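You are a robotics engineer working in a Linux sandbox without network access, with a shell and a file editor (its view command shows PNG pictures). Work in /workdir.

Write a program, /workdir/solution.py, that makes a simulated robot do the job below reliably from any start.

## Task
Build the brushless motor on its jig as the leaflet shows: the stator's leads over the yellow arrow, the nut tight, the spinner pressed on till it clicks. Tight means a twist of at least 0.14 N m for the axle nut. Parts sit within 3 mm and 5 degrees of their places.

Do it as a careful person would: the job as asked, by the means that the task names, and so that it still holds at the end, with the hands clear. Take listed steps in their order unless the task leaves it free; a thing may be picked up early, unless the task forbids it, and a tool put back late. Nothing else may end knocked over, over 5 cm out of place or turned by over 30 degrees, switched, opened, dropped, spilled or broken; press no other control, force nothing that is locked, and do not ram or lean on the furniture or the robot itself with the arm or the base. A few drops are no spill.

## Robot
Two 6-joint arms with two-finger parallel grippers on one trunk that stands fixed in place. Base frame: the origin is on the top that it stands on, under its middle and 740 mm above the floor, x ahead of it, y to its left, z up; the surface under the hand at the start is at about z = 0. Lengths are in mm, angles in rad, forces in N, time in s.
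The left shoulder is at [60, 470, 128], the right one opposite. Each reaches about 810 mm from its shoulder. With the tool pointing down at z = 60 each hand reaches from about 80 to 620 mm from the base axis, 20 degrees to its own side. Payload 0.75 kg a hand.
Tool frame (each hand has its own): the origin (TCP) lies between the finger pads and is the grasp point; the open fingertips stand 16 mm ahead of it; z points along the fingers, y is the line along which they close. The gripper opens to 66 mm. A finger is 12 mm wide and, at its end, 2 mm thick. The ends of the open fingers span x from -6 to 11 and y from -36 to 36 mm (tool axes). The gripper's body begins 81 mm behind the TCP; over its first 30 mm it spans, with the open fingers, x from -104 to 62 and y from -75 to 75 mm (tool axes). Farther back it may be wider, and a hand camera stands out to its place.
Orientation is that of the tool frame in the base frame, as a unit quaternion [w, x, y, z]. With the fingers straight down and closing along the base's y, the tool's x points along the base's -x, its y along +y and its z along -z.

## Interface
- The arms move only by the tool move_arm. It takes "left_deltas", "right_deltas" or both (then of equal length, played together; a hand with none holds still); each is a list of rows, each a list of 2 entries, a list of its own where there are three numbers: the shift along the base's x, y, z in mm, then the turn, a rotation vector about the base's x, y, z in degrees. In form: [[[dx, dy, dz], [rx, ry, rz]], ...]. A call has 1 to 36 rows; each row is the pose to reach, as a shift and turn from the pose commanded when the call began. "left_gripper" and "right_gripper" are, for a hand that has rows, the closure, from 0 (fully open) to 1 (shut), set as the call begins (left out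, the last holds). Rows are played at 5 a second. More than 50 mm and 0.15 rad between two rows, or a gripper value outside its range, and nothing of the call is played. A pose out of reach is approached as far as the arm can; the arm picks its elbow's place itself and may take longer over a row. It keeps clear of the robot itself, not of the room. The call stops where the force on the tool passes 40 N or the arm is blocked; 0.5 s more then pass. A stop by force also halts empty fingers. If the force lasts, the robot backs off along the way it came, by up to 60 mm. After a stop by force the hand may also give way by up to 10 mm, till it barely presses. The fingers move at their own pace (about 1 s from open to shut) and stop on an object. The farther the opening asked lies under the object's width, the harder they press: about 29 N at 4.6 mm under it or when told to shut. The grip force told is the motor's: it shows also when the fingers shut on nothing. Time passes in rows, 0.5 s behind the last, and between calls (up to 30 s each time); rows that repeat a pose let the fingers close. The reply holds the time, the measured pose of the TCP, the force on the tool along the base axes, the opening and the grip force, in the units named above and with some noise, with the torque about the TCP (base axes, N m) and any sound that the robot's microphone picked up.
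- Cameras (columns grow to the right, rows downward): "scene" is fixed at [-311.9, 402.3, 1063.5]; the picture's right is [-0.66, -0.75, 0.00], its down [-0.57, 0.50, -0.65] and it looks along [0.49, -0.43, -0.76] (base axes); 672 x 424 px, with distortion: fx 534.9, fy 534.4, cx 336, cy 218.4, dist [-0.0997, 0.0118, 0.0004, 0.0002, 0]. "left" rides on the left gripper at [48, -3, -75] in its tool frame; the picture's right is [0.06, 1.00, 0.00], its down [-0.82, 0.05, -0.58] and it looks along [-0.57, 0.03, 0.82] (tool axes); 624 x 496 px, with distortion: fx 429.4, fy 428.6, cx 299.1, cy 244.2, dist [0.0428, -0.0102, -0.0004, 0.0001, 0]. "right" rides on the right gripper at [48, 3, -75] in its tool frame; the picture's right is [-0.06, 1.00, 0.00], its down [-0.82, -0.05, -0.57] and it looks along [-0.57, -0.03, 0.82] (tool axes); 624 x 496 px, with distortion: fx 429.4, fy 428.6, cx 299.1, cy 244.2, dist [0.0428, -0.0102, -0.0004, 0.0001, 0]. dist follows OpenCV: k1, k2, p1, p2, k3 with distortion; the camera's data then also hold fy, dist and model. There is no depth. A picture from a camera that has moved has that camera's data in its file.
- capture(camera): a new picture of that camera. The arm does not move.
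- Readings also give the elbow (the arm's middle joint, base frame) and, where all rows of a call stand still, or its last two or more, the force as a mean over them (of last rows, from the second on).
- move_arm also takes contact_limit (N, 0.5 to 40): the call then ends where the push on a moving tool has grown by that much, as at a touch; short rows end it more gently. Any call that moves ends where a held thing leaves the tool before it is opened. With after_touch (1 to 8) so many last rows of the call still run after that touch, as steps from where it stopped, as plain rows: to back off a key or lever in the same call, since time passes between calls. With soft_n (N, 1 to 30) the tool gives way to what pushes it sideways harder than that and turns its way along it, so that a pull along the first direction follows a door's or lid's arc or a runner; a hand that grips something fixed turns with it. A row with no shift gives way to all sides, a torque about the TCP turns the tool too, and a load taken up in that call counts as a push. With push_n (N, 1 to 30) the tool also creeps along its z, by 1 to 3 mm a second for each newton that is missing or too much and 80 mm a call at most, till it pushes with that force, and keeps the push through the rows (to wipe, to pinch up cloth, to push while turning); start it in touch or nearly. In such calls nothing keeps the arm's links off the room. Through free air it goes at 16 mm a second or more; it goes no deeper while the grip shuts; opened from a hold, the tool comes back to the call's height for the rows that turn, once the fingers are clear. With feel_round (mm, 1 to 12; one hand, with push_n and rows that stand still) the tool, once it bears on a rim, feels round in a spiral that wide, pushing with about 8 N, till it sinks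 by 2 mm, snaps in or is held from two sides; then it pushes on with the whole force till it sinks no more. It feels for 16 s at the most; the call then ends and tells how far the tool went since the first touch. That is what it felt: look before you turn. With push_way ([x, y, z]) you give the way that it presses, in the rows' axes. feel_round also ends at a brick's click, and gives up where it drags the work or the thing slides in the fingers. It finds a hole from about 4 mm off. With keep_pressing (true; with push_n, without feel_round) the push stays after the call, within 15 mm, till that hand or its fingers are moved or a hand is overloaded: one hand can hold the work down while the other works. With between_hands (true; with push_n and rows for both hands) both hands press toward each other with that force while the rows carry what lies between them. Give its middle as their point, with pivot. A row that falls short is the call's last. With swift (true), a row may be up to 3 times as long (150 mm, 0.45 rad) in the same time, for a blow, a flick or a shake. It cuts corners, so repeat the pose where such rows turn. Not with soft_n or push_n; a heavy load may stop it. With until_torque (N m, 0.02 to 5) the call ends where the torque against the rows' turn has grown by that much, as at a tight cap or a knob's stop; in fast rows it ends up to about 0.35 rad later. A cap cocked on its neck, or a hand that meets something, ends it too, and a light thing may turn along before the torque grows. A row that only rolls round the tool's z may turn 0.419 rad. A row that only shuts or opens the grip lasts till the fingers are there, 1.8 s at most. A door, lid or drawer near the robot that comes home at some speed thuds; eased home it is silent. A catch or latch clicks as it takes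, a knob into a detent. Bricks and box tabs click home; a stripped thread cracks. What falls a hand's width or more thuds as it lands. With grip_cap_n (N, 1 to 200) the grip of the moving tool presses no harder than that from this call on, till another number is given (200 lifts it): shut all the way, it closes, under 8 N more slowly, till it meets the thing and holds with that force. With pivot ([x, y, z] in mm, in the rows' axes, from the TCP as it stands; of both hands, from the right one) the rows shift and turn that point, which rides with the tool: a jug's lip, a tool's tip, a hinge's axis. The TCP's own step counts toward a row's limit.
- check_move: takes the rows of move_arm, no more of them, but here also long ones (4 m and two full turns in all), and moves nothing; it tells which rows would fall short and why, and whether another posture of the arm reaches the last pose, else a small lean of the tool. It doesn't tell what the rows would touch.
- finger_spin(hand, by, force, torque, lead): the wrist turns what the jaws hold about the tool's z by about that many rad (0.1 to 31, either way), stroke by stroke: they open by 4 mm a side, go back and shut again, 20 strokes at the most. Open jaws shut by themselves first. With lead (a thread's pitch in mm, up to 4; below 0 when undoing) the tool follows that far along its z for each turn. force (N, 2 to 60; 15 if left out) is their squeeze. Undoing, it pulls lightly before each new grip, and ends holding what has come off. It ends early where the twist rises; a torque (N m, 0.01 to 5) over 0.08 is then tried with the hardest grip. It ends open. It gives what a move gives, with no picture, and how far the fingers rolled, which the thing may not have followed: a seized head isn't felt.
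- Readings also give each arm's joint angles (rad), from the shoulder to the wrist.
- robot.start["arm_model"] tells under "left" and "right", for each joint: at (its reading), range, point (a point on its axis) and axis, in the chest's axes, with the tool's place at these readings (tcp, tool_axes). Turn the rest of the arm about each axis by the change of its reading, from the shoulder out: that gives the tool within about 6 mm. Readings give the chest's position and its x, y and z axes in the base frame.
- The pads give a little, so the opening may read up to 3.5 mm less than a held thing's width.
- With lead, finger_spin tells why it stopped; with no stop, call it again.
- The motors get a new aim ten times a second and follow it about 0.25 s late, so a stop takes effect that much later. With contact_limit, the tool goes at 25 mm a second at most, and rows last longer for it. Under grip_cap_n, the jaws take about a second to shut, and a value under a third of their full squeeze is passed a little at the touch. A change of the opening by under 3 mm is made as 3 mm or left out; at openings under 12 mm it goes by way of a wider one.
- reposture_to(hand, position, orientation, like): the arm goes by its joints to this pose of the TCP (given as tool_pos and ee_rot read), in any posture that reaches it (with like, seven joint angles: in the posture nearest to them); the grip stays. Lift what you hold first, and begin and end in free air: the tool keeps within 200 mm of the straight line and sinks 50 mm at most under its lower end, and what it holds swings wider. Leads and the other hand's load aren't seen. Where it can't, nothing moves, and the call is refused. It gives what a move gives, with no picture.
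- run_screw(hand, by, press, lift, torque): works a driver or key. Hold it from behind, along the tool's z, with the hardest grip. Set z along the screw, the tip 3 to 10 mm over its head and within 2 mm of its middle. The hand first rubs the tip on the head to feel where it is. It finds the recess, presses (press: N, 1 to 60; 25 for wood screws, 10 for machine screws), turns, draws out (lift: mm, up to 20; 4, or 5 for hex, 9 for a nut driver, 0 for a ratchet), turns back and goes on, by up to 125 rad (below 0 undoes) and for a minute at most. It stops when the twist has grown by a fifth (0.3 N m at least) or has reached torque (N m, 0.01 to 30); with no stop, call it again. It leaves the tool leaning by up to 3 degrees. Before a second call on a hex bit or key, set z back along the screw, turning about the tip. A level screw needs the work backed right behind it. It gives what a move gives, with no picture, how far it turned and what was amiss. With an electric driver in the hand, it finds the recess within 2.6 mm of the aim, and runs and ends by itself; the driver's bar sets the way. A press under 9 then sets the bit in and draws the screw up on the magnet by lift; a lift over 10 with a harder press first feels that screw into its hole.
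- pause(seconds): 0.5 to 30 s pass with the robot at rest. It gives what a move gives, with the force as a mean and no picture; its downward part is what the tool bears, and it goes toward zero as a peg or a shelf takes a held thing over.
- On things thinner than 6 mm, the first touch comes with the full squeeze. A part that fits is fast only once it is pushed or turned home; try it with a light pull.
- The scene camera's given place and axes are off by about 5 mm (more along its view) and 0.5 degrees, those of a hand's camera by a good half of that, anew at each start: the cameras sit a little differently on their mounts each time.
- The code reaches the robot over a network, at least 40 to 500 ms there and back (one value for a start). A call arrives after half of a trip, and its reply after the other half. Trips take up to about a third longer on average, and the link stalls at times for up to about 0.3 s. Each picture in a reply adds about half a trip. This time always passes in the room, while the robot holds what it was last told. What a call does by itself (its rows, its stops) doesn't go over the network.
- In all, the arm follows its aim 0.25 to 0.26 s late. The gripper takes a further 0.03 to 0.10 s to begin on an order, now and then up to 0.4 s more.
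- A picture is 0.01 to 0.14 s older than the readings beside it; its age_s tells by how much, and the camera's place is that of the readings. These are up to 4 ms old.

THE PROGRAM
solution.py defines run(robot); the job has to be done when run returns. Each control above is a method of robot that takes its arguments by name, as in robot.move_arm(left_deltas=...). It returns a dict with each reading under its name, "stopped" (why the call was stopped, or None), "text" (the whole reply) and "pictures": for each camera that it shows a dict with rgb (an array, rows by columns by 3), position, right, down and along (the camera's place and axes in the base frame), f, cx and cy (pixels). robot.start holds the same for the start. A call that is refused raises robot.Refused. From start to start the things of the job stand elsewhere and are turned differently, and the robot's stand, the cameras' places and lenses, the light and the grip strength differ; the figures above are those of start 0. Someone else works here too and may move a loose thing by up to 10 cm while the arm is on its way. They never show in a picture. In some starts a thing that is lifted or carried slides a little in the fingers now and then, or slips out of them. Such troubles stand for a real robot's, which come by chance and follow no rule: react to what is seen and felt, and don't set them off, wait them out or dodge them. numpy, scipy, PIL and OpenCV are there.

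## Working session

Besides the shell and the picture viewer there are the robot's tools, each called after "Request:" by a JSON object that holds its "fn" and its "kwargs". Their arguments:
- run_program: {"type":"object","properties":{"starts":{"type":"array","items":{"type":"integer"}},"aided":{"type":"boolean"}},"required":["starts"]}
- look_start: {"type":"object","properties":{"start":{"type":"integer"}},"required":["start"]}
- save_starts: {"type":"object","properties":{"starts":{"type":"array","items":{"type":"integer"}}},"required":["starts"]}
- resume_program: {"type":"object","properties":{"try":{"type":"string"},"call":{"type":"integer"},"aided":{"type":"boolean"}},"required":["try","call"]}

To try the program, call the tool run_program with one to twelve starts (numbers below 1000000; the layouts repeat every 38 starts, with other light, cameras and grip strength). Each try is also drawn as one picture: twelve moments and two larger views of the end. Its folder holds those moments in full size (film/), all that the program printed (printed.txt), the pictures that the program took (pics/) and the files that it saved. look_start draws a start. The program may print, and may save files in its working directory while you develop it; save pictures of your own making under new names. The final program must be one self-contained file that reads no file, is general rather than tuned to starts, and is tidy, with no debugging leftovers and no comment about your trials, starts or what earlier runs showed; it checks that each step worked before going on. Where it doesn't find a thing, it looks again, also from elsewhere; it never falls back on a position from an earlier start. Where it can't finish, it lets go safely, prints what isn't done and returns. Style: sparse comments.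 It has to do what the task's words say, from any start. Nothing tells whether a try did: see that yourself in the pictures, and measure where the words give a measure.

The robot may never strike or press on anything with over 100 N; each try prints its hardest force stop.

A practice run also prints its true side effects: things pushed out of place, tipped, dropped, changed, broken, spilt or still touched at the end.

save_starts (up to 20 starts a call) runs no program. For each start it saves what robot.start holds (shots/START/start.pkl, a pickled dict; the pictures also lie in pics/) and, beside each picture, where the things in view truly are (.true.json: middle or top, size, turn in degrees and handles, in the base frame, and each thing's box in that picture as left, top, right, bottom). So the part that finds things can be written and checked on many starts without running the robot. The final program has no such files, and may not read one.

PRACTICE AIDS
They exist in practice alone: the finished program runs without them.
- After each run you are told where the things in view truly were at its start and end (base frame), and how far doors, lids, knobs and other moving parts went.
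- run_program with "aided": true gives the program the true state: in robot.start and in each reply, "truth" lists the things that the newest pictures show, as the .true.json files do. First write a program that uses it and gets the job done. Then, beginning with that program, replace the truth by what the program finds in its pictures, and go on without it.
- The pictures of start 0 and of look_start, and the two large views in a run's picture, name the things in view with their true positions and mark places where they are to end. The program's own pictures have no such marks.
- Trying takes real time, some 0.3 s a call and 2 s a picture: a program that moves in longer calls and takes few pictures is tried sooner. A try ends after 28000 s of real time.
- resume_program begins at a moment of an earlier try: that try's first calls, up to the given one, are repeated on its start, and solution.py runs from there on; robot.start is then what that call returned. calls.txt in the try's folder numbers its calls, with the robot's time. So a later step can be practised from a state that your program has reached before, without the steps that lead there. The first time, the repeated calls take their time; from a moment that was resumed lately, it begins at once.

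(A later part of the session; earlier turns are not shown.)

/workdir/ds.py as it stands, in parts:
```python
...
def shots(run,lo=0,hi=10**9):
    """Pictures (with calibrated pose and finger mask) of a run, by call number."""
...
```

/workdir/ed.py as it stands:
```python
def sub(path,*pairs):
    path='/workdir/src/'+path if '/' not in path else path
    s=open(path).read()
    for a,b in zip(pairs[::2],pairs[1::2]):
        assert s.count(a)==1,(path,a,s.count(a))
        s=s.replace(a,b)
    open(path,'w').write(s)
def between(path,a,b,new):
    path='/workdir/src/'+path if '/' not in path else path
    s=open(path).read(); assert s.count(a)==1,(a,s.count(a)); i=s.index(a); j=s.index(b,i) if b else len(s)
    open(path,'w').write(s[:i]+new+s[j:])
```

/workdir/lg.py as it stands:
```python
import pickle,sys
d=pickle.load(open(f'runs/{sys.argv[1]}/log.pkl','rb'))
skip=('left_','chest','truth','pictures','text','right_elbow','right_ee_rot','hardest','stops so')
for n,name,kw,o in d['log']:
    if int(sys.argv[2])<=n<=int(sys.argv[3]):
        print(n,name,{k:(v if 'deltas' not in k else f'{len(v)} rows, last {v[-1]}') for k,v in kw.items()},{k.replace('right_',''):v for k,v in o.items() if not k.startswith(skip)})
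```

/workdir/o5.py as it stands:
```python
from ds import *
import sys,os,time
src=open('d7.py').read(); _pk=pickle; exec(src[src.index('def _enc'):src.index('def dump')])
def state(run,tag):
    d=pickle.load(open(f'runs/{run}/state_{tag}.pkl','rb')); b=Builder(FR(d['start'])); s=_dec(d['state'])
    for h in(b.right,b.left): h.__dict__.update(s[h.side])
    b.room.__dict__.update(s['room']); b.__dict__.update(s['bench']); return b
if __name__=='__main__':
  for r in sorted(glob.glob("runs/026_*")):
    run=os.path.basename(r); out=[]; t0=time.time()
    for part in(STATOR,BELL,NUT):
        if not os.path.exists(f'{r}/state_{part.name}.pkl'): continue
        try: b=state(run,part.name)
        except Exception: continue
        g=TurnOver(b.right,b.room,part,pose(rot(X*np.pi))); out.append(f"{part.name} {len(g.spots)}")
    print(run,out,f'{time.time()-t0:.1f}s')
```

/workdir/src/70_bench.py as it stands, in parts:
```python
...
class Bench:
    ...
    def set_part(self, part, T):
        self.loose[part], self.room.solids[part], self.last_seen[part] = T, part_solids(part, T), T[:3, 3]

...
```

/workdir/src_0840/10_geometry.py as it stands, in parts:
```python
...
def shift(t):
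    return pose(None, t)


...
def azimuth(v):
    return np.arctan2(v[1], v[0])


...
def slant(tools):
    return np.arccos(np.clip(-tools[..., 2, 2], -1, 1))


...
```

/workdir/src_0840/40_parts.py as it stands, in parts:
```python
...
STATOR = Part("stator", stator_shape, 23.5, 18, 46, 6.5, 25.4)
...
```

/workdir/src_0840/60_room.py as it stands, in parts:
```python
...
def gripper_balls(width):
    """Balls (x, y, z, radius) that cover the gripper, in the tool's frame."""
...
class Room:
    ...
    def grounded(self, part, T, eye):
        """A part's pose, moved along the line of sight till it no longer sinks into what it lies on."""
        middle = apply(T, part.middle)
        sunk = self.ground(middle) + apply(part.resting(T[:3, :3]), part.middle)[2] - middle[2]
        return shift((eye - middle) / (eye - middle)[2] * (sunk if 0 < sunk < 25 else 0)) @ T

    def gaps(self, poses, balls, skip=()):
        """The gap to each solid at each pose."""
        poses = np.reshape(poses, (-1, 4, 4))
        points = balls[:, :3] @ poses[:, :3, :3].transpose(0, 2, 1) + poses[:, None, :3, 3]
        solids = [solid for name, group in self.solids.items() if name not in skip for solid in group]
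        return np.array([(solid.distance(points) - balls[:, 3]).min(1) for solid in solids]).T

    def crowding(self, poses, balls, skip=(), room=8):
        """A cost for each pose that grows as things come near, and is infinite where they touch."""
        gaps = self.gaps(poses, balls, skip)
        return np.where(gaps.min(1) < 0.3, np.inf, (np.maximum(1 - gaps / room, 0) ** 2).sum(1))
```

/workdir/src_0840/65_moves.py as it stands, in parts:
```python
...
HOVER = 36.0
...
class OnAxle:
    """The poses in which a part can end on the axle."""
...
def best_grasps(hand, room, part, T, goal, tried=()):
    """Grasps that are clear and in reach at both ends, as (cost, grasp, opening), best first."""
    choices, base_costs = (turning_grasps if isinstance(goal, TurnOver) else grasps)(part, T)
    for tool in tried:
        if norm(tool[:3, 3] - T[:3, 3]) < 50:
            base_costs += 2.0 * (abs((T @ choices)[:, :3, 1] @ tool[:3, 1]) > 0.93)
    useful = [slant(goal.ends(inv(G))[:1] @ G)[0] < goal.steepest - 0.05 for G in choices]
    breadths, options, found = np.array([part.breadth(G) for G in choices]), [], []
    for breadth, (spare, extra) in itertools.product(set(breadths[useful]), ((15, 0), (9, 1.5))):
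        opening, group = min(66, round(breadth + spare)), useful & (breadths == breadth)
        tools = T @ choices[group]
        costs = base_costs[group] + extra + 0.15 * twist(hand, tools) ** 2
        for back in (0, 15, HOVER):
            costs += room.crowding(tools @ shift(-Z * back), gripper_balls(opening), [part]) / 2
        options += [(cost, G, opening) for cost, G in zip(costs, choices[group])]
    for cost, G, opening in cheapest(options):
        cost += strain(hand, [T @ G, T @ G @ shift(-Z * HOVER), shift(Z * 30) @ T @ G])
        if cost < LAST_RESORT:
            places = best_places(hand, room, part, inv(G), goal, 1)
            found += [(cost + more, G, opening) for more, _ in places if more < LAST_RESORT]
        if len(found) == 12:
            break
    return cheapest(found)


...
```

View /workdir/pics/m.png

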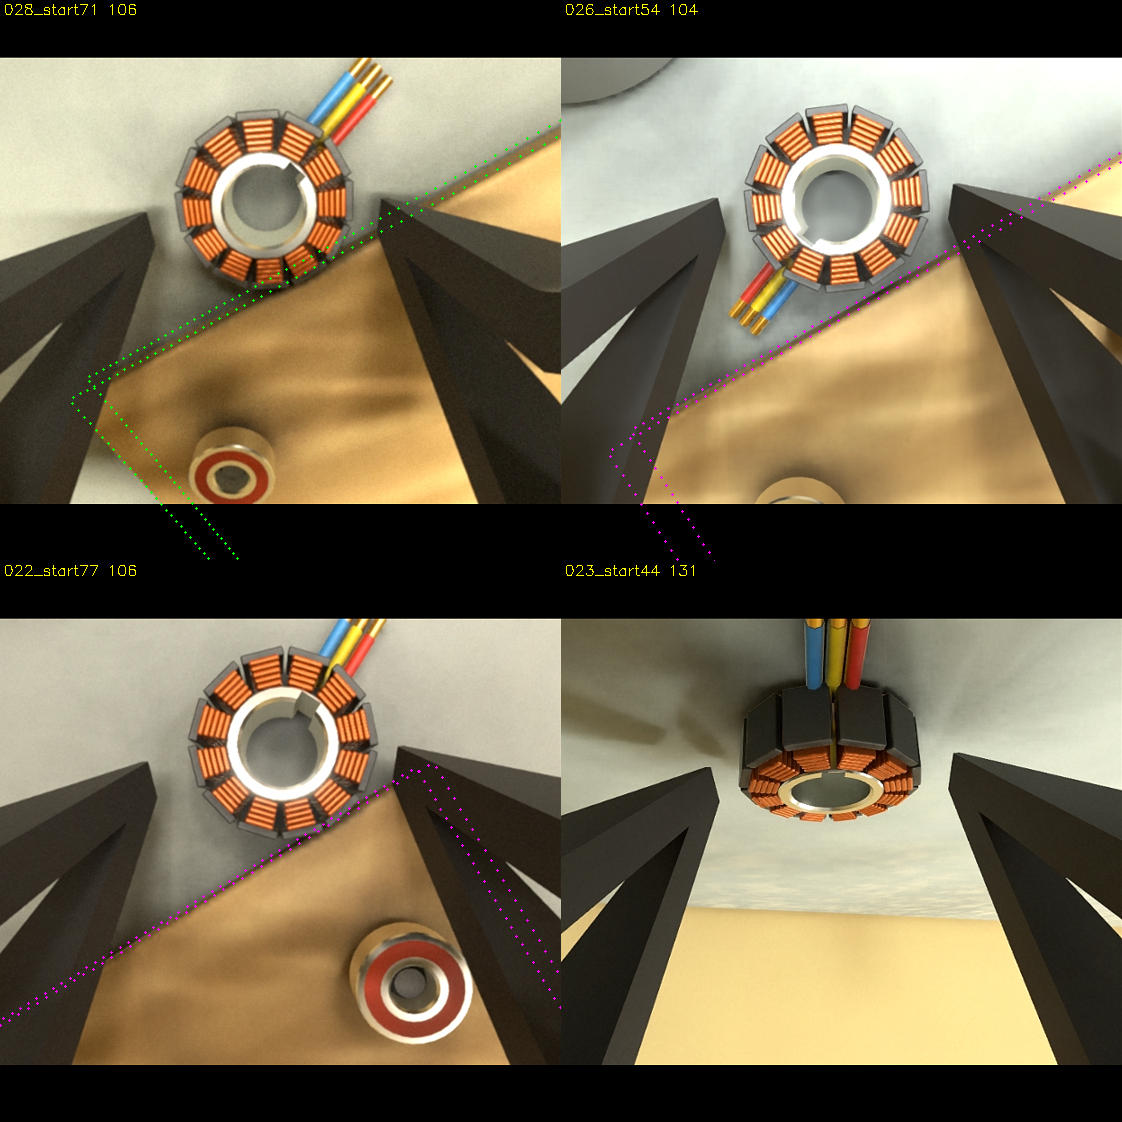

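```bash
cd /workdir && cat > o7.py <<'E'
from o5 import *
for run,n in(('028_start71',100),('027_start54',97),('022_start77',100)):
    b=state(run,'stator'); P,d=shots(run,n,n); T=[f for f in d['fits'] if f[0]==n][-1][5]; T=b.room.grounded(STATOR,T,P[0].eye); b.set_part(STATOR,T)
    opt=best_grasps(b.right,b.room,STATOR,T,OnAxle(b.jig,STATOR))
    print(run,[(round(float(c),1),round(np.degrees(slant(T@G))),round(np.degrees(azimuth((T@G)[:3,1]))),o,round(float(b.room.gaps(np.array([T@G@shift(-Z*k) for k in(0,4,8,15)]),gripper_balls(o),[STATOR,'table']).min()),1)) for c,G,o in opt])
E
python o7.py; python lg.py 023_start44 132 145 | cut -c1-330 | sed 's/right_//g' | awk 'NR%3==1'
```

```text
028_start71 [(1.1, 15, 83, 61, 3.1), (1.8, 23, 83, 61, 2.6), (2.5, 22, 113, 61, 11.7), (2.5, 22, 103, 61, 11.2), (2.6, 23, 93, 61, 6.7), (2.6, 15, 83, 55, 3.8), (2.8, 30, 83, 61, 2.1), (2.9, 15, 73, 55, 0.9), (3.5, 30, 113, 61, 10.3), (3.5, 30, 103, 61, 10.2), (3.5, 30, 93, 61, 6.2), (6.9, 22, -77, 61, 10.5)]
027_start54 [(3.9, 31, -112, 61, 0.9), (4.2, 30, -102, 61, 4.1), (5.2, 31, -112, 55, 2.5), (5.4, 30, -92, 61, 6.2), (5.7, 30, -102, 55, 4.6), (5.8, 38, -112, 61, 0.9), (8.1, 31, 68, 61, 1.3), (9.0, 30, 78, 61, 4.6), (9.5, 31, 68, 55, 2.9), (9.5, 30, 98, 61, 13.0), (9.9, 38, 68, 61, 1.2), (10.4, 30, 78, 55, 5.3)]
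022_start77 [(2.9, 30, 91, 61, 1.0), (4.4, 30, 91, 55, 1.3)]
132 move_arm {'deltas': '1 rows, last [[-0.46, -0.131, -5.109], [0.6299, -0.5965, -0.005]]'} {'stopped': None, 'time': 184.2, 'tool_pos': [380.8, 143.2, 21.6], 'wrist_force': [2.1, 6.3, 2.8], 'moment': [-0.23, 0.11, -0.12], 'width': 61.0, 'grasp_force': 0.1, 'joint angles': [1.175, 1.014, 0.0, 0.75, -0.422, 0.815, 0.738], 
135 move_arm {'deltas': '1 rows, last [[-0.163, 0.112, 3.421], [-0.2037, 0.1416, 0.0272]]'} {'stopped': None, 'time': 186.9, 'tool_pos': [382.4, 144.6, 27.1], 'wrist_force': [-7.1, -17.5, 0.4], 'moment': [0.21, -0.16, 0.1], 'width': 61.0, 'grasp_force': 0.1, 'joint angles': [1.176, 1.014, 0.0, 0.738, -0.431, 0.82, 0.74], "
138 move_arm {'deltas': '1 rows, last [[0.356, 1.623, 1.534], [0.6891, -0.0996, -0.2012]]'} {'stopped': None, 'time': 189.6, 'tool_pos': [382.7, 144.6, 25.0], 'wrist_force': [0.2, -0.1, 2.3], 'moment': [-0.2, 0.12, -0.13], 'width': 61.0, 'grasp_force': 0.0, 'joint angles': [1.176, 1.014, 0.0, 0.745, -0.44, 0.813, 0.752], "
141 move_arm {'deltas': '1 rows, last [[0.739, 0.619, -1.509], [0.3555, -0.3743, 0.0302]]'} {'stopped': None, 'time': 192.2, 'tool_pos': [382.1, 144.8, 23.0], 'wrist_force': [2.7, 8.8, 0.5], 'moment': [-0.17, 0.15, -0.12], 'width': 61.0, 'grasp_force': 0.0, 'joint angles': [1.176, 1.014, 0.0, 0.752, -0.44, 0.801, 0.757], "
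144 move_arm {'deltas': '1 rows, last [[0.388, 0.665, 3.124], [0.0591, -0.1061, 0.0488]]'} {'stopped': None, 'time': 194.8, 'tool_pos': [380.8, 143.3, 20.6], 'wrist_force': [-3.8, -10.8, -1.6], 'moment': [0.18, -0.15, 0.12], 'width': 61.0, 'grasp_force': 0.0, 'joint angles': [1.176, 1.014, 0.0, 0.756, -0.433, 0.81, 0.744],
```

```bash
cd /workdir && python - <<'E'
from ed import *
sub('65_moves.py','''        for back in (0, 15, HOVER):
            costs += room.crowding(tools @ shift(-Z * back), gripper_balls(opening), [part]) / 2
''','''        for back in (0, 15, HOVER):
            costs += room.crowding(tools @ shift(-Z * back), balls, [part]) / 2
        astray = [room.gaps(shift(4 * way) @ tools, balls, [part]).min(1) for way in (X, -X, Y, -Y)]
        costs += 2.5 * (np.min(astray, 0) < 0.3)
''','''        tools = T @ choices[group]
''','''        tools, balls = T @ choices[group], gripper_balls(opening)
''')
E
time python o7.py
./build.sh devlog.py d7.py
```

```text
028_start71 [(2.5, 22, 113, 61, 11.7), (2.5, 22, 103, 61, 11.2), (2.6, 23, 93, 61, 6.7), (2.6, 15, 83, 55, 3.8), (3.3, 23, 83, 55, 3.3), (3.5, 30, 113, 61, 10.3), (3.5, 30, 103, 61, 10.2), (3.5, 30, 93, 61, 6.2), (6.9, 22, -77, 61, 10.5), (7.2, 30, -57, 61, 5.0), (7.5, 30, -67, 61, 8.1), (7.9, 30, -77, 61, 9.5)]
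027_start54 [(4.2, 30, -102, 61, 4.1), (5.4, 30, -92, 61, 6.2), (5.7, 30, -102, 55, 4.6), (6.4, 31, -112, 61, 0.9), (6.9, 30, -92, 55, 6.2), (8.3, 38, -112, 61, 0.9), (9.0, 30, 78, 61, 4.6), (9.5, 30, 98, 61, 13.0), (10.4, 30, 78, 55, 5.3), (10.6, 31, 68, 61, 1.3), (11.0, 30, 98, 55, 13.1), (12.4, 38, 68, 61, 1.2)]
022_start77 [(4.4, 30, 91, 55, 1.3), (5.4, 30, 91, 61, 1.0)]
real	0m29.310s
user	0m28.087s
sys	0m1.343s
```

Request:
{"fn": "run_program", "kwargs": {"starts": [66,67,78,80,81,82,83,84], "aided": true}}

```text
start 66: the program ran to its end; ended at 745 s after 537 calls; force stops 0; side effects: none; picture: runs/029_start66/film.png
truly, at the start (base frame, mm): wound stator middle [336.0, 102.0, 21.0], turned 65.0 degrees; ball bearing middle [233.0, 101.0, 23.0], turned -101.0 degrees; ball bearing middle [213.0, -2.0, 23.0], turned -101.0 degrees; brass spacer middle [306.0, -20.0, 24.0], turned -101.0 degrees; rotor bell middle [224.0, -211.0, 21.0], turned -156.0 degrees; axle collar middle [308.0, -336.0, 22.0], turned -80.0 degrees; axle nut middle [382.0, -438.0, 19.0], turned 142.0 degrees; spinner cap middle [216.0, -310.0, 19.0], turned -97.0 degrees; rotor parts board middle [370.0, -371.0, 17.0], turned -80.0 degrees; motor jig middle [330.0, -150.0, 43.0], turned -90.0 degrees; motor leaflet middle [593.0, -142.0, 133.0], turned -90.0 degrees
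truly, at the end (base frame, mm): wound stator middle [319.0, -150.0, 34.0], turned -90.0 degrees; rotor bell middle [329.0, -150.0, 50.0], turned -167.0 degrees; spinner cap middle [329.0, -150.0, 89.0], turned 114.0 degrees; rotor parts board middle [370.0, -371.0, 17.0], turned -80.0 degrees; motor jig middle [330.0, -150.0, 43.0], turned -90.0 degrees; motor leaflet middle [593.0, -142.0, 133.0], turned -90.0 degrees

start 67: the program ran to its end; ended at 764 s after 551 calls; force stops 0; side effects: none; picture: runs/029_start67/film.png
truly, at the start (base frame, mm): wound stator middle [352.0, 116.0, 9.0], turned -115.0 degrees; ball bearing middle [309.0, 72.0, 23.0], turned -115.0 degrees; ball bearing middle [264.0, -24.0, 23.0], turned -115.0 degrees; brass spacer middle [351.0, -64.0, 24.0], turned -115.0 degrees; rotor bell middle [365.0, -528.0, 26.0], turned 179.0 degrees; axle collar middle [228.0, -372.0, 22.0], turned -86.0 degrees; axle nut middle [218.0, -290.0, 7.0], turned 104.0 degrees; spinner cap middle [211.0, -197.0, 19.0], turned -115.0 degrees; rotor parts board middle [286.0, -413.0, 17.0], turned -86.0 degrees; motor jig middle [330.0, -200.0, 43.0], turned -90.0 degrees; motor leaflet middle [601.0, -196.0, 133.0], turned -93.0 degrees
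truly, at the end (base frame, mm): wound stator middle [320.0, -200.0, 34.0], turned -90.0 degrees; rotor bell middle [330.0, -199.0, 50.0], turned -45.0 degrees; spinner cap middle [330.0, -199.0, 90.0], turned 7.0 degrees; rotor parts board middle [286.0, -413.0, 17.0], turned -86.0 degrees; motor jig middle [330.0, -200.0, 43.0], turned -90.0 degrees; motor leaflet middle [601.0, -196.0, 133.0], turned -93.0 degrees

start 78: the program ran to its end; ended at 1022 s after 643 calls; force stops 0; side effects: none; picture: runs/029_start78/film.png
truly, at the start (base frame, mm): wound stator middle [419.0, 136.0, 23.0], turned -25.0 degrees; ball bearing middle [302.0, 140.0, 23.0], turned -109.0 degrees; ball bearing middle [268.0, 40.0, 23.0], turned -109.0 degrees; brass spacer middle [358.0, 10.0, 24.0], turned -109.0 degrees; rotor bell middle [199.0, -287.0, 21.0], turned -154.0 degrees; axle collar middle [272.0, -282.0, 22.0], turned -86.0 degrees; axle nut middle [346.0, -476.0, 7.0], turned -159.0 degrees; spinner cap middle [445.0, -428.0, 19.0], turned 14.0 degrees; stator parts board middle [336.0, 70.0, 17.0], turned -109.0 degrees; motor jig middle [330.0, -150.0, 43.0], turned -90.0 degrees; rotor parts board middle [330.0, -323.0, 17.0], turned -86.0 degrees; motor leaflet middle [593.0, -103.0, 133.0], turned -91.0 degrees
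truly, at the end (base frame, mm): wound stator middle [319.0, -150.0, 34.0], turned -92.0 degrees; brass spacer middle [330.0, -150.0, 56.0], turned -110.0 degrees; rotor bell middle [331.0, -150.0, 50.0], turned -154.0 degrees; axle collar middle [330.0, -151.0, 73.0], turned -72.0 degrees; axle nut middle [330.0, -151.0, 86.0], turned 55.0 degrees; spinner cap middle [332.0, -150.0, 90.0], turned -173.0 degrees; rotor parts board middle [330.0, -323.0, 17.0], turned -86.0 degrees; motor jig middle [330.0, -151.0, 43.0], turned -91.0 degrees; stator parts board middle [336.0, 69.0, 17.0], turned -108.0 degrees

start 80: the program ran to its end; ended at 1346 s after 978 calls; force stops 0; side effects: none; picture: runs/029_start80/film.png
truly, at the start (base frame, mm): wound stator middle [275.0, 161.0, 9.0], turned 77.0 degrees; ball bearing middle [339.0, 106.0, 23.0], turned -98.0 degrees; ball bearing middle [325.0, 2.0, 23.0], turned -98.0 degrees; brass spacer middle [419.0, -11.0, 24.0], turned -98.0 degrees; rotor bell middle [456.0, -132.0, 21.0], turned -11.0 degrees; axle collar middle [252.0, -337.0, 22.0], turned -71.0 degrees; axle nut middle [134.0, -159.0, 7.0], turned -61.0 degrees; spinner cap middle [280.0, -415.0, 32.0], turned 105.0 degrees; stator parts board middle [386.0, 44.0, 17.0], turned -98.0 degrees; motor jig middle [330.0, -150.0, 43.0], turned -90.0 degrees; rotor parts board middle [319.0, -363.0, 17.0], turned -71.0 degrees; motor leaflet middle [613.0, -103.0, 133.0], turned -90.0 degrees
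truly, at the end (base frame, mm): wound stator middle [319.0, -150.0, 34.0], turned -93.0 degrees; rotor bell middle [330.0, -150.0, 50.0], turned 0.0 degrees; axle collar middle [330.0, -150.0, 73.0], turned -56.0 degrees; axle nut middle [534.0, -321.0, 13.0], turned -143.0 degrees; spinner cap middle [280.0, -415.0, 32.0], turned 105.0 degrees; rotor parts board middle [319.0, -363.0, 17.0], turned -71.0 degrees; motor jig middle [330.0, -150.0, 43.0], turned -90.0 degrees
Stopped: the nut is nowhere to be seen. Not done: nut, spinner.

start 81: the program ran to its end; ended at 1318 s after 963 calls; force stops 0; side effects: none; picture: runs/029_start81/film.png
truly, at the start (base frame, mm): wound stator middle [214.0, -98.0, 9.0], turned 148.0 degrees; ball bearing middle [320.0, 109.0, 23.0], turned -99.0 degrees; ball bearing middle [304.0, 5.0, 23.0], turned -99.0 degrees; brass spacer middle [398.0, -9.0, 24.0], turned -99.0 degrees; rotor bell middle [401.0, -253.0, 33.0], turned 178.0 degrees; axle collar middle [297.0, -291.0, 22.0], turned -93.0 degrees; axle nut middle [480.0, -422.0, 7.0], turned -97.0 degrees; spinner cap middle [210.0, -274.0, 19.0], turned 167.0 degrees; rotor parts board middle [350.0, -340.0, 17.0], turned -93.0 degrees; motor jig middle [330.0, -150.0, 43.0], turned -90.0 degrees
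truly, at the end (base frame, mm): wound stator middle [326.0, -148.0, 34.0], turned -94.0 degrees; rotor bell middle [337.0, -149.0, 50.0], turned -167.0 degrees; spinner cap middle [337.0, -149.0, 89.0], turned -107.0 degrees; rotor parts board middle [350.0, -340.0, 17.0], turned -93.0 degrees; motor jig middle [337.0, -149.0, 43.0], turned -94.0 degrees

start 82: the program ran to its end; ended at 875 s after 569 calls; force stops 0; side effects: none; picture: runs/029_start82/film.png
truly, at the start (base frame, mm): wound stator middle [319.0, 120.0, 17.0], turned -51.0 degrees; ball bearing middle [195.0, 143.0, 23.0], turned -124.0 degrees; ball bearing middle [136.0, 56.0, 23.0], turned -124.0 degrees; brass spacer middle [215.0, 3.0, 24.0], turned -124.0 degrees; rotor bell middle [383.0, -384.0, 33.0], turned -100.0 degrees; axle collar middle [330.0, -281.0, 22.0], turned -93.0 degrees; axle nut middle [245.0, -272.0, 7.0], turned -5.0 degrees; spinner cap middle [264.0, -472.0, 19.0], turned 24.0 degrees; stator parts board middle [209.0, 67.0, 17.0], turned -124.0 degrees; motor jig middle [330.0, -150.0, 43.0], turned -90.0 degrees; rotor parts board middle [383.0, -329.0, 17.0], turned -93.0 degrees; motor leaflet middle [605.0, -137.0, 133.0], turned -91.0 degrees
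truly, at the end (base frame, mm): wound stator middle [319.0, -150.0, 34.0], turned -90.0 degrees; rotor bell middle [330.0, -150.0, 50.0], turned -72.0 degrees; spinner cap middle [330.0, -150.0, 89.0], turned -97.0 degrees; rotor parts board middle [383.0, -329.0, 17.0], turned -93.0 degrees; motor jig middle [330.0, -150.0, 43.0], turned -90.0 degrees; motor leaflet middle [605.0, -137.0, 133.0], turned -91.0 degrees

start 83: the program ran to its end; ended at 884 s after 538 calls; force stops 0; side effects: none; picture: runs/029_start83/film.png
truly, at the start (base frame, mm): wound stator middle [176.0, 51.0, 14.0], turned -154.0 degrees; ball bearing middle [259.0, 134.0, 23.0], turned -99.0 degrees; ball bearing middle [243.0, 31.0, 23.0], turned -99.0 degrees; brass spacer middle [337.0, 17.0, 24.0], turned -99.0 degrees; rotor bell middle [205.0, -90.0, 21.0], turned -9.0 degrees; axle collar middle [317.0, -286.0, 22.0], turned -84.0 degrees; axle nut middle [421.0, -276.0, 19.0], turned 20.0 degrees; spinner cap middle [221.0, -214.0, 19.0], turned -146.0 degrees; stator parts board middle [305.0, 72.0, 17.0], turned -99.0 degrees; motor jig middle [330.0, -150.0, 43.0], turned -90.0 degrees; rotor parts board middle [376.0, -325.0, 17.0], turned -84.0 degrees; motor leaflet middle [600.0, -150.0, 133.0], turned -91.0 degrees
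truly, at the end (base frame, mm): wound stator middle [319.0, -150.0, 34.0], turned -90.0 degrees; brass spacer middle [330.0, -150.0, 56.0], turned -113.0 degrees; rotor bell middle [330.0, -150.0, 50.0], turned -23.0 degrees; spinner cap middle [330.0, -150.0, 89.0], turned 107.0 degrees; rotor parts board middle [376.0, -325.0, 17.0], turned -84.0 degrees; motor jig middle [330.0, -150.0, 43.0], turned -90.0 degrees; motor leaflet middle [600.0, -150.0, 133.0], turned -91.0 degrees

start 84: the program ran to its end; ended at 1398 s after 757 calls; force stops 0; side effects: none; picture: runs/029_start84/film.png
truly, at the start (base frame, mm): wound stator middle [374.0, 175.0, 9.0], turned 67.0 degrees; ball bearing middle [279.0, 88.0, 23.0], turned -91.0 degrees; ball bearing middle [278.0, -17.0, 23.0], turned -91.0 degrees; brass spacer middle [373.0, -18.0, 24.0], turned -91.0 degrees; rotor bell middle [433.0, -474.0, 21.0], turned -85.0 degrees; axle collar middle [323.0, -278.0, 22.0], turned -95.0 degrees; axle nut middle [158.0, -179.0, 7.0], turned -154.0 degrees; spinner cap middle [435.0, -367.0, 31.0], turned -48.0 degrees; stator parts board middle [333.0, 33.0, 17.0], turned -91.0 degrees; motor jig middle [330.0, -150.0, 43.0], turned -90.0 degrees; rotor parts board middle [374.0, -327.0, 17.0], turned -95.0 degrees; motor leaflet middle [595.0, -49.0, 133.0], turned -90.0 degrees
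truly, at the end (base frame, mm): wound stator middle [319.0, -150.0, 34.0], turned -90.0 degrees; rotor bell middle [330.0, -149.0, 50.0], turned -42.0 degrees; spinner cap middle [330.0, -149.0, 89.0], turned -25.0 degrees; rotor parts board middle [374.0, -327.0, 17.0], turned -95.0 degrees; motor jig middle [330.0, -150.0, 43.0], turned -90.0 degrees
```

```bash
cd /workdir && ls runs | tail -12 && cat rep.sh dv.sh && ./rep.sh 029 | cut -c1-220 | head -120
```

```text
028_start81
028_start82
028_start83
028_start84
029_start66
029_start67
029_start78
029_start80
029_start81
029_start82
029_start83
029_start84
#!/bin/bash
# rep.sh PREFIX : troubles, wrench peaks, snaps
for r in runs/$1*; do echo "== ${r#runs/} $(grep -c . $r/dev.txt) $(grep '] time' $r/dev.txt | tail -1) $(grep -c 'SOUND heard snap' $r/dev.txt)snap $(grep wrench $r/dev.txt | python3 -c "
import sys,re
for l in sys.stdin:
    v=eval(re.search(r'\[[-0-9, ]+\](?= )',l[l.index('wrench'):])[0]); print('wrench',len(v),max(v),end=' ')")"; grep -E "TROUBLE|TUMBLED|Error|SOUND" $r/dev.txt | grep -v 'heard snap' | cut -c1-120; cat $r/printed.txt 2>/dev/null | head -3; done
#!/bin/bash
# dv.sh RUN [from] [to] : dev.txt without routine lines
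awk -v a=${2:-0} -v b=${3:-99999} '{n=substr($1,2,length($1)-2)+0; if($1!~/^\[/ || (n>=a && n<=b)) print}' runs/$1/dev.txt | grep -vE "${X:-\] (travel|cal|flaws|down|miss|jig|settled|gripped) }" | sed 's/np.float64//g; s/array//g' | cut -c1-${W:-170}
== 029_start66 362 [537] time 1152.66 146.22 1snap wrench 27 25 
== 029_start67 377 [551] time 1114.07 156.33 1snap wrench 9 23 
== 029_start78 430 [643] time 1461.17 195.08 1snap wrench 17 27 
[539] TROUBLE the fingers met something beside the spinner
== 029_start80 528 [978] time 1781.05 428.71 0snap 
[115] TROUBLE the stator slipped out of the hand
[459] TROUBLE the nut slipped out of the hand
[487] TROUBLE neither hand can take the nut where it lies
[853] TROUBLE neither hand can take the nut where it lies
Stopped: the nut is nowhere to be seen. Not done: nut, spinner.
== 029_start81 534 [963] time 2404.2 172.2 1snap wrench 42 22 
[685] TROUBLE the spinner does not go down the axle
[889] TROUBLE the spinner does not go down the axle
== 029_start82 380 [569] time 1316.54 171.83 1snap wrench 20 22 
== 029_start83 369 [538] time 1217.13 146.95 1snap wrench 4 21 wrench 5 22 
== 029_start84 512 [757] time 1834.24 228.42 1snap wrench 5 26 
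[533] TROUBLE the spinner slipped out of the hand
[666] TROUBLE the spinner does not go down the axle
```

```bash
cd /workdir && wc -l src/* && cat src/80_job*
```

```text
   113 src/10_geometry.py
   254 src/20_picture.py
    71 src/30_jig.py
   190 src/40_parts.py
   310 src/50_hand.py
   131 src/60_room.py
    86 src/62_scene.py
   112 src/63_search.py
   248 src/65_moves.py
   207 src/70_bench.py
   185 src/75_handling.py
   204 src/80_job.py
  2111 total


# ---------------------------------------------------------------- the job

NUT_START, NUT_PITCH, ROLL_END = 85.0, 1.25, 2.68
NUT_TORQUE = 0.21  # More than the 0.14 N m asked for, as the reading is noisy.


class Builder(Handler):
    def inspect(self, part):
        """How far a part on the axle is off its seat; None if it is not on the axle."""
        hand, seat = self.right, OnAxle(np.eye(4), part).poses[0]
        hand.grip(66)
        pictures = []
        for first, lean in ((0.5, 0.1), (0, 0.5), (-1.2, 0.3)):
            picture = self.view(hand, apply(self.jig @ seat, part.middle), [(first + turn, lean, 175) for turn in TURNS])
            if picture:
                picture.pose = inv(self.sight_jig(picture, part, self.jig @ seat)) @ picture.pose
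                pictures.append(picture)
            if len(pictures) > 1:
                fit = on_axle(pictures, part, seat)
                say("inspect", part.name, fit.hits, fit.quality, offset(seat, fit.pose) * DEG, "truth", truth(part, self.jig @ fit.pose)) #dev
                if fit.quality > 0.55:
                    self.set_part(part, self.jig @ fit.pose)
                    return offset(seat, fit.pose)
        return None

    def line_up(self, on_jig, height):
        """Brings the held part to a height over its place on the jig; gives the place as last seen."""
        hand = self.right
        for _ in range(5):
            picture = hand.look()
            self.check_hold(hand, picture)
            place = self.sight_jig(picture, hand.part, hand.tool() @ hand.held) @ on_jig
            over = shift(Z * height) @ place
            miss = offset(over, hand.tool() @ hand.held)
            say("miss", miss * DEG) #dev
            if norm(miss[:2]) < 0.9 and abs(miss[2]) < 2 and norm(miss[3:5]) < 0.03 and abs(miss[5]) < 0.035:
                break
            if norm(miss[:3]) > 5 or norm(miss[3:]) > 0.06:
                hand.slide(over @ inv(hand.held), 4)
            hand.settle(over @ inv(hand.held), 0.6, 1.3, 0.015, hand.held[:3, 3])
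        if norm(offset(over, hand.tool() @ hand.held)[:2]) > 3:
            raise Trouble(f"the {hand.part.name} cannot be lined up with the axle")
        return place

    def thread_on(self, part):
        """Lowers the held part over the axle till it rests."""
        hand, goal = self.right, OnAxle(self.jig, part)
        rest = NUT_START - NUT.seat if part is NUT else 0
        on_jig = inv(self.jig) @ self.bring(hand, goal) @ shift(Z * rest)
        place = self.line_up(on_jig, goal.rise - rest - 7)
        gate = BOSS_TOP + 3.5 - STATOR.seat
        gap = self.lower(hand, place, gate + 1 if part is STATOR else -1)
        for _ in range(5):
            if gap < 3 and (part is not NUT or norm((hand.tool() @ hand.held - place)[:2, 3]) < 1.7):
                return
            if part in (LOWER_BEARING, SPACER, UPPER_BEARING) and part.seat + gap < AXLE_TOP - 12:
                return  # It slides the rest of the way by itself.
            place = self.line_up(on_jig, gate if part is STATOR and gap < gate + 4 else gap + 6)
            gap = self.lower(hand, place, -1, 3)
        if gap >= 3:
            raise Trouble(f"the {part.name} does not go down the axle")

    def grip_nut(self, foot, hard):
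        """Winds the wrist back and grips the nut anew: lightly for a stroke, or hard and with the whole pads."""
        hand = self.right
        hand.grip(40)
        hand.roll(-ROLL_END)
        self.sight_jig(hand.look(), NUT, self.jig @ shift(Z * foot))
        tool = pose(facing(azimuth(-hand.tool()[:3, 0])), apply(self.jig, Z * (foot + NUT.tips + 16)))
        tool = tool @ shift(-X * PAD * hard)
        if norm((tool - hand.tool())[:2, 3]) > 5:
            hand.slide(shift(Z * (hand.tool() - tool)[2, 3]) @ tool, 4)
        if norm((tool - hand.tool())[:3, 3]) > 6:
            hand.slide(tool, 4)
        hand.settle(tool, 0.9, 1.2, 0.02)
        hand.grip(0, grip_cap_n=200 if hard else 17)
        say("nut grip", hand.width, hand.reply["right_grasp_force"], offset(tool, hand.tool()) * DEG, hand.force) #dev
        if hand.width < NUT.waist - 6:
            raise Trouble("the nut has come off the axle")

    def leave_nut(self):
        self.right.grip(44)
        self.right.slide(shift(Z * 22) @ self.right.tool())

    def stroke(self, angle, step):
        """Turns the gripped nut on; gives how far, and whether it has met resistance."""
        hand, start = self.right, self.right.aim[5]
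        free = hand.roll(min(start + angle, start + 35.9 * step, ROLL_END), step, until_torque=0.13)
        say("stroke", free, start, hand.q[5], hand.moment, hand.force, hand.width, offset(self.jig, hand.tool())[:3]) #dev
        return hand.q[5] - start, not free or hand.moment > 0.15 or hand.width < NUT.waist - 1.5

    def wrench(self, friction):
        """Twists the gripped nut little by little; gives the most torque that it bore.

        The fingers slide over its ridges till they lie on two flats, where they hold best.
        """
        hand, twists, borne = self.right, [0], 0
        while borne < NUT_TORQUE and len(twists) < (60 if borne > 0.07 else 28) and hand.width > NUT.waist - 1.8:
            hand.play([hand.aim + [0, 0, 0, 0, 0, 0.012]] * 3)
            twists.append(hand.moment - friction)
            borne = max(borne, np.mean(twists[-2:]))
        say("wrench", friction, (np.array(twists) * 100).round().astype(int).tolist(), hand.width) #dev
        return borne

    def tighten(self, foot):
        """Runs the nut down, stroke by stroke, and makes it tight."""
        hand, frictions, twists, stiff = self.right, [0.03], [], foot < NUT.seat + 0.5
        self.room.solids[NUT] = part_solids(NUT, self.jig @ shift(Z * foot))
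        yaw = azimuth(self.jig[:3, 3] - hand.chain.shoulder)
        if not hand.part and not self.travel(hand, pose(facing(yaw), apply(self.jig, Z * (foot + NUT.height + 24)))):
            raise Trouble("there is no way to the nut")
        while foot > NUT.seat - 3 and len(twists) < 4:
            if stiff:
                self.grip_nut(max(foot, NUT.seat), True)
                twists.append(self.wrench(max(np.median(frictions), 0.02)))
                self.leave_nut()
                if twists[-1] > NUT_TORQUE or sum(twist > 0.17 for twist in twists) > 1:
                    return True
                stiff = twists[-1] > 0.08
                continue
            if hand.part:
                hand.part, angle = None, np.clip(2.5 / (norm(hand.held[:2, 3]) + 0.1), 1, 5)
            else:
                self.grip_nut(max(foot, NUT.seat), False)
                angle = 2 * ROLL_END
            angle, stiff = self.stroke(angle, 0.148 if foot > NUT.seat + 1.8 else 0.08)
            foot -= angle * NUT_PITCH / (2 * np.pi)
            say("foot", foot) #dev
            if not stiff:
                frictions.append(hand.moment)
            if stiff := stiff or foot < NUT.seat - 0.5:
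                self.leave_nut()
        raise Trouble("the nut does not get tight")

    def press_home(self):
        """Presses on the spinner with the fingers astride its tip; tells whether it has clicked."""
        hand = self.right
        yaw = azimuth(self.jig[:3, 3] - hand.chain.shoulder)
        tool = pose(facing(yaw), apply(self.jig, Z * (SPINNER.seat + 42))) @ shift([-PAD, 0, -16])
        hand.grip(24)
        if not self.travel(hand, shift(Z * 22) @ tool):
            raise Trouble("there is no way to the spinner")
        hand.settle(shift(Z * 5) @ tool, 0.6, 1.5, 0.02)
        for depth in range(-2, 16, 2):
            free = hand.slide(shift(-Z * depth) @ tool, 30)
            say("press", depth, free, offset(tool, hand.tool()) * DEG, hand.force, hand.width, hand.sounds) #dev
            if not free or hand.force[2] > (12 if "snap" in hand.sounds else 30):
                break
        hand.grip(45)
        hand.slide(shift(Z * 30) @ tool)
        return "snap" in hand.sounds

    def put_on(self, part):
        """Fetches a part and leaves it on the axle; tells whether it is fast there."""
        self.fetch(part)
        self.right.sounds = ""
        self.thread_on(part)
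        if part is NUT:
            return self.tighten(NUT_START)
        self.release(self.right)
        return part is not SPINNER

    def mount(self, part):
        """Goes on with a part till it is seen to sit right, and is fast if it has to be."""
        fast, trouble, self.tried = part not in (NUT, SPINNER), None, []
        for _ in range(12):
            try:
                if trouble:
                    self.recover(part)
                    trouble = None
                miss = self.inspect(part) if self.tried and part not in self.loose else None
                loose_nut = (NUT_START - NUT.seat) * (part is NUT and not fast)
                if (miss is None or norm(miss[:2]) > 2.5 or not -3 < miss[2] < 3.3 + loose_nut
                        or norm(miss[3:5]) > 0.07 or part is STATOR and abs(miss[5]) > 0.07):
                    fast = part not in (NUT, SPINNER)
                    fast = self.put_on(part)
                elif not fast:
                    del self.loose[part]
                    fast = self.tighten(NUT.seat + max(miss[2] - 1, 0)) if part is NUT else self.press_home()
                else:
                    self.unset_part(part)
                    self.stack += [(radius, part.seat + low, part.seat + high) for radius, low, high in part.bulk]
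                    return self.set_jig(self.jig)
            except (Trouble, self.robot.Refused) as error:
                say("TROUBLE", error) #dev
                trouble = error
        raise Lost(trouble or f"the {part.name} does not stay in its place")


def run(robot):
    builder, left_to_do = Builder(robot), list(PARTS)
    try:
        builder.look_round()
        while left_to_do:
            mark(left_to_do[0].name, builder) #dev
            builder.mount(left_to_do[0])
            left_to_do.pop(0)
    except (Lost, Trouble, robot.Refused) as trouble:
        print(f"Stopped: {trouble}. Not done: {', '.join(part.name for part in left_to_do)}.")
    for step in (builder.free_hands, lambda: builder.park(builder.left), lambda: builder.park(builder.right)):
        with contextlib.suppress(Trouble, robot.Refused):
            step()
```

```bash
cd /workdir && ./dv.sh 029_start80 425 560 | head -90
```

```text
[428] take nut 21 0.54 [ 0.6  0.0 -1.6  0.4 -0.5  0.0] truth [ 0.5  3.3 -0.2] T1/0
[430] take nut 30 0.77 [-1.0 -0.4  0.8  0.2  0.0 -0.0] truth [-0.5  2.9  0.6] T1/0
[434] hold nut 23.2 22 0.85 [-0.3  0.2 -0.0 -0.3 -0.3  0.0] truth [0.7 2.5 0.6] T1/0
[447] locate nut 41 1.0 [-0.4  0.2 -2.1 -0.0 -0.0  0.0] truth [-6.  -3.5 -0.9] T0/0
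[447] grasps [(0.2, 0, 39), (0.2, 0, 39), (0.2, 0, 39), (0.2, 0, 39), (0.2, 0, 39), (0.2, 0, 39), (0.3, 0, 39), (0.3, 0, 39), (0.3, 0, 39), (0.3, 0, 39), (0.3, 0, 39), (0
[451] take nut 32 0.78 [ 0.6  0.5 -0.5 -0.0  0.0 -0.0] truth [-5.5 -3.5 -0.9] T0/0
[453] take nut 33 0.8 [ 0.1  0.1 -0.6 -0.2 -0.2  0.0] truth [-5.4 -3.5 -1.5] T1/0
[457] hold nut 23.8 25 0.93 [ 0.3  0.0  0.3  0.0  0.3 -0.0] truth [-4.9 -3.7 -0.3] T0/0
[459] TROUBLE the nut slipped out of the hand
[468] inspect nut 35 0.4 [ 0.9 -0.2 -5.3  0.1 -0.1 -0.0] truth [-201.7  171.3   67.2] T0/107
[471] inspect nut 33 0.25 [ 0.7 -1.0 -3.8 -0.2 -0.3 -0.0] truth [-202.9  169.8   68.7] T0/107
[484] find nut [(0.72, ([ 533.0, -326.0,   14.0])), (0.58, ([ 531.0, -326.0,   18.0])), (0.46, ([ 532.0, -327.0,   15.0]))]
[484] found nut 0.72 [-2.4 -2.8  1.3] T102/107
[487] locate nut 32 0.68 [ 2.9 -0.3  2.2 -0.7 -1.1  0.0] truth [-0.9 -3.4 -1.9] T101/107
[487] grasps []
[487] shift right TurnOver 12 []
[487] shift left TurnOver 12 []
[487] TROUBLE neither hand can take the nut where it lies
[496] inspect nut 25 0.28 [ 3.9  1.1 26.5  0.4 -0.1 -0.0] truth [-198.8  172.3   99. ] T0/107
[499] inspect nut 29 0.21 [ 3.9 -1.2 29.4 -0.2  0.1  0.0] truth [-199.8  169.6  101.9] T0/107
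[512] find nut [(0.5, ([ 532.0, -326.0,   16.0])), (0.49, ([ 370.0, -214.0,   14.0])), (0.35, ([ 533.0, -326.0,   15.0]))]
```

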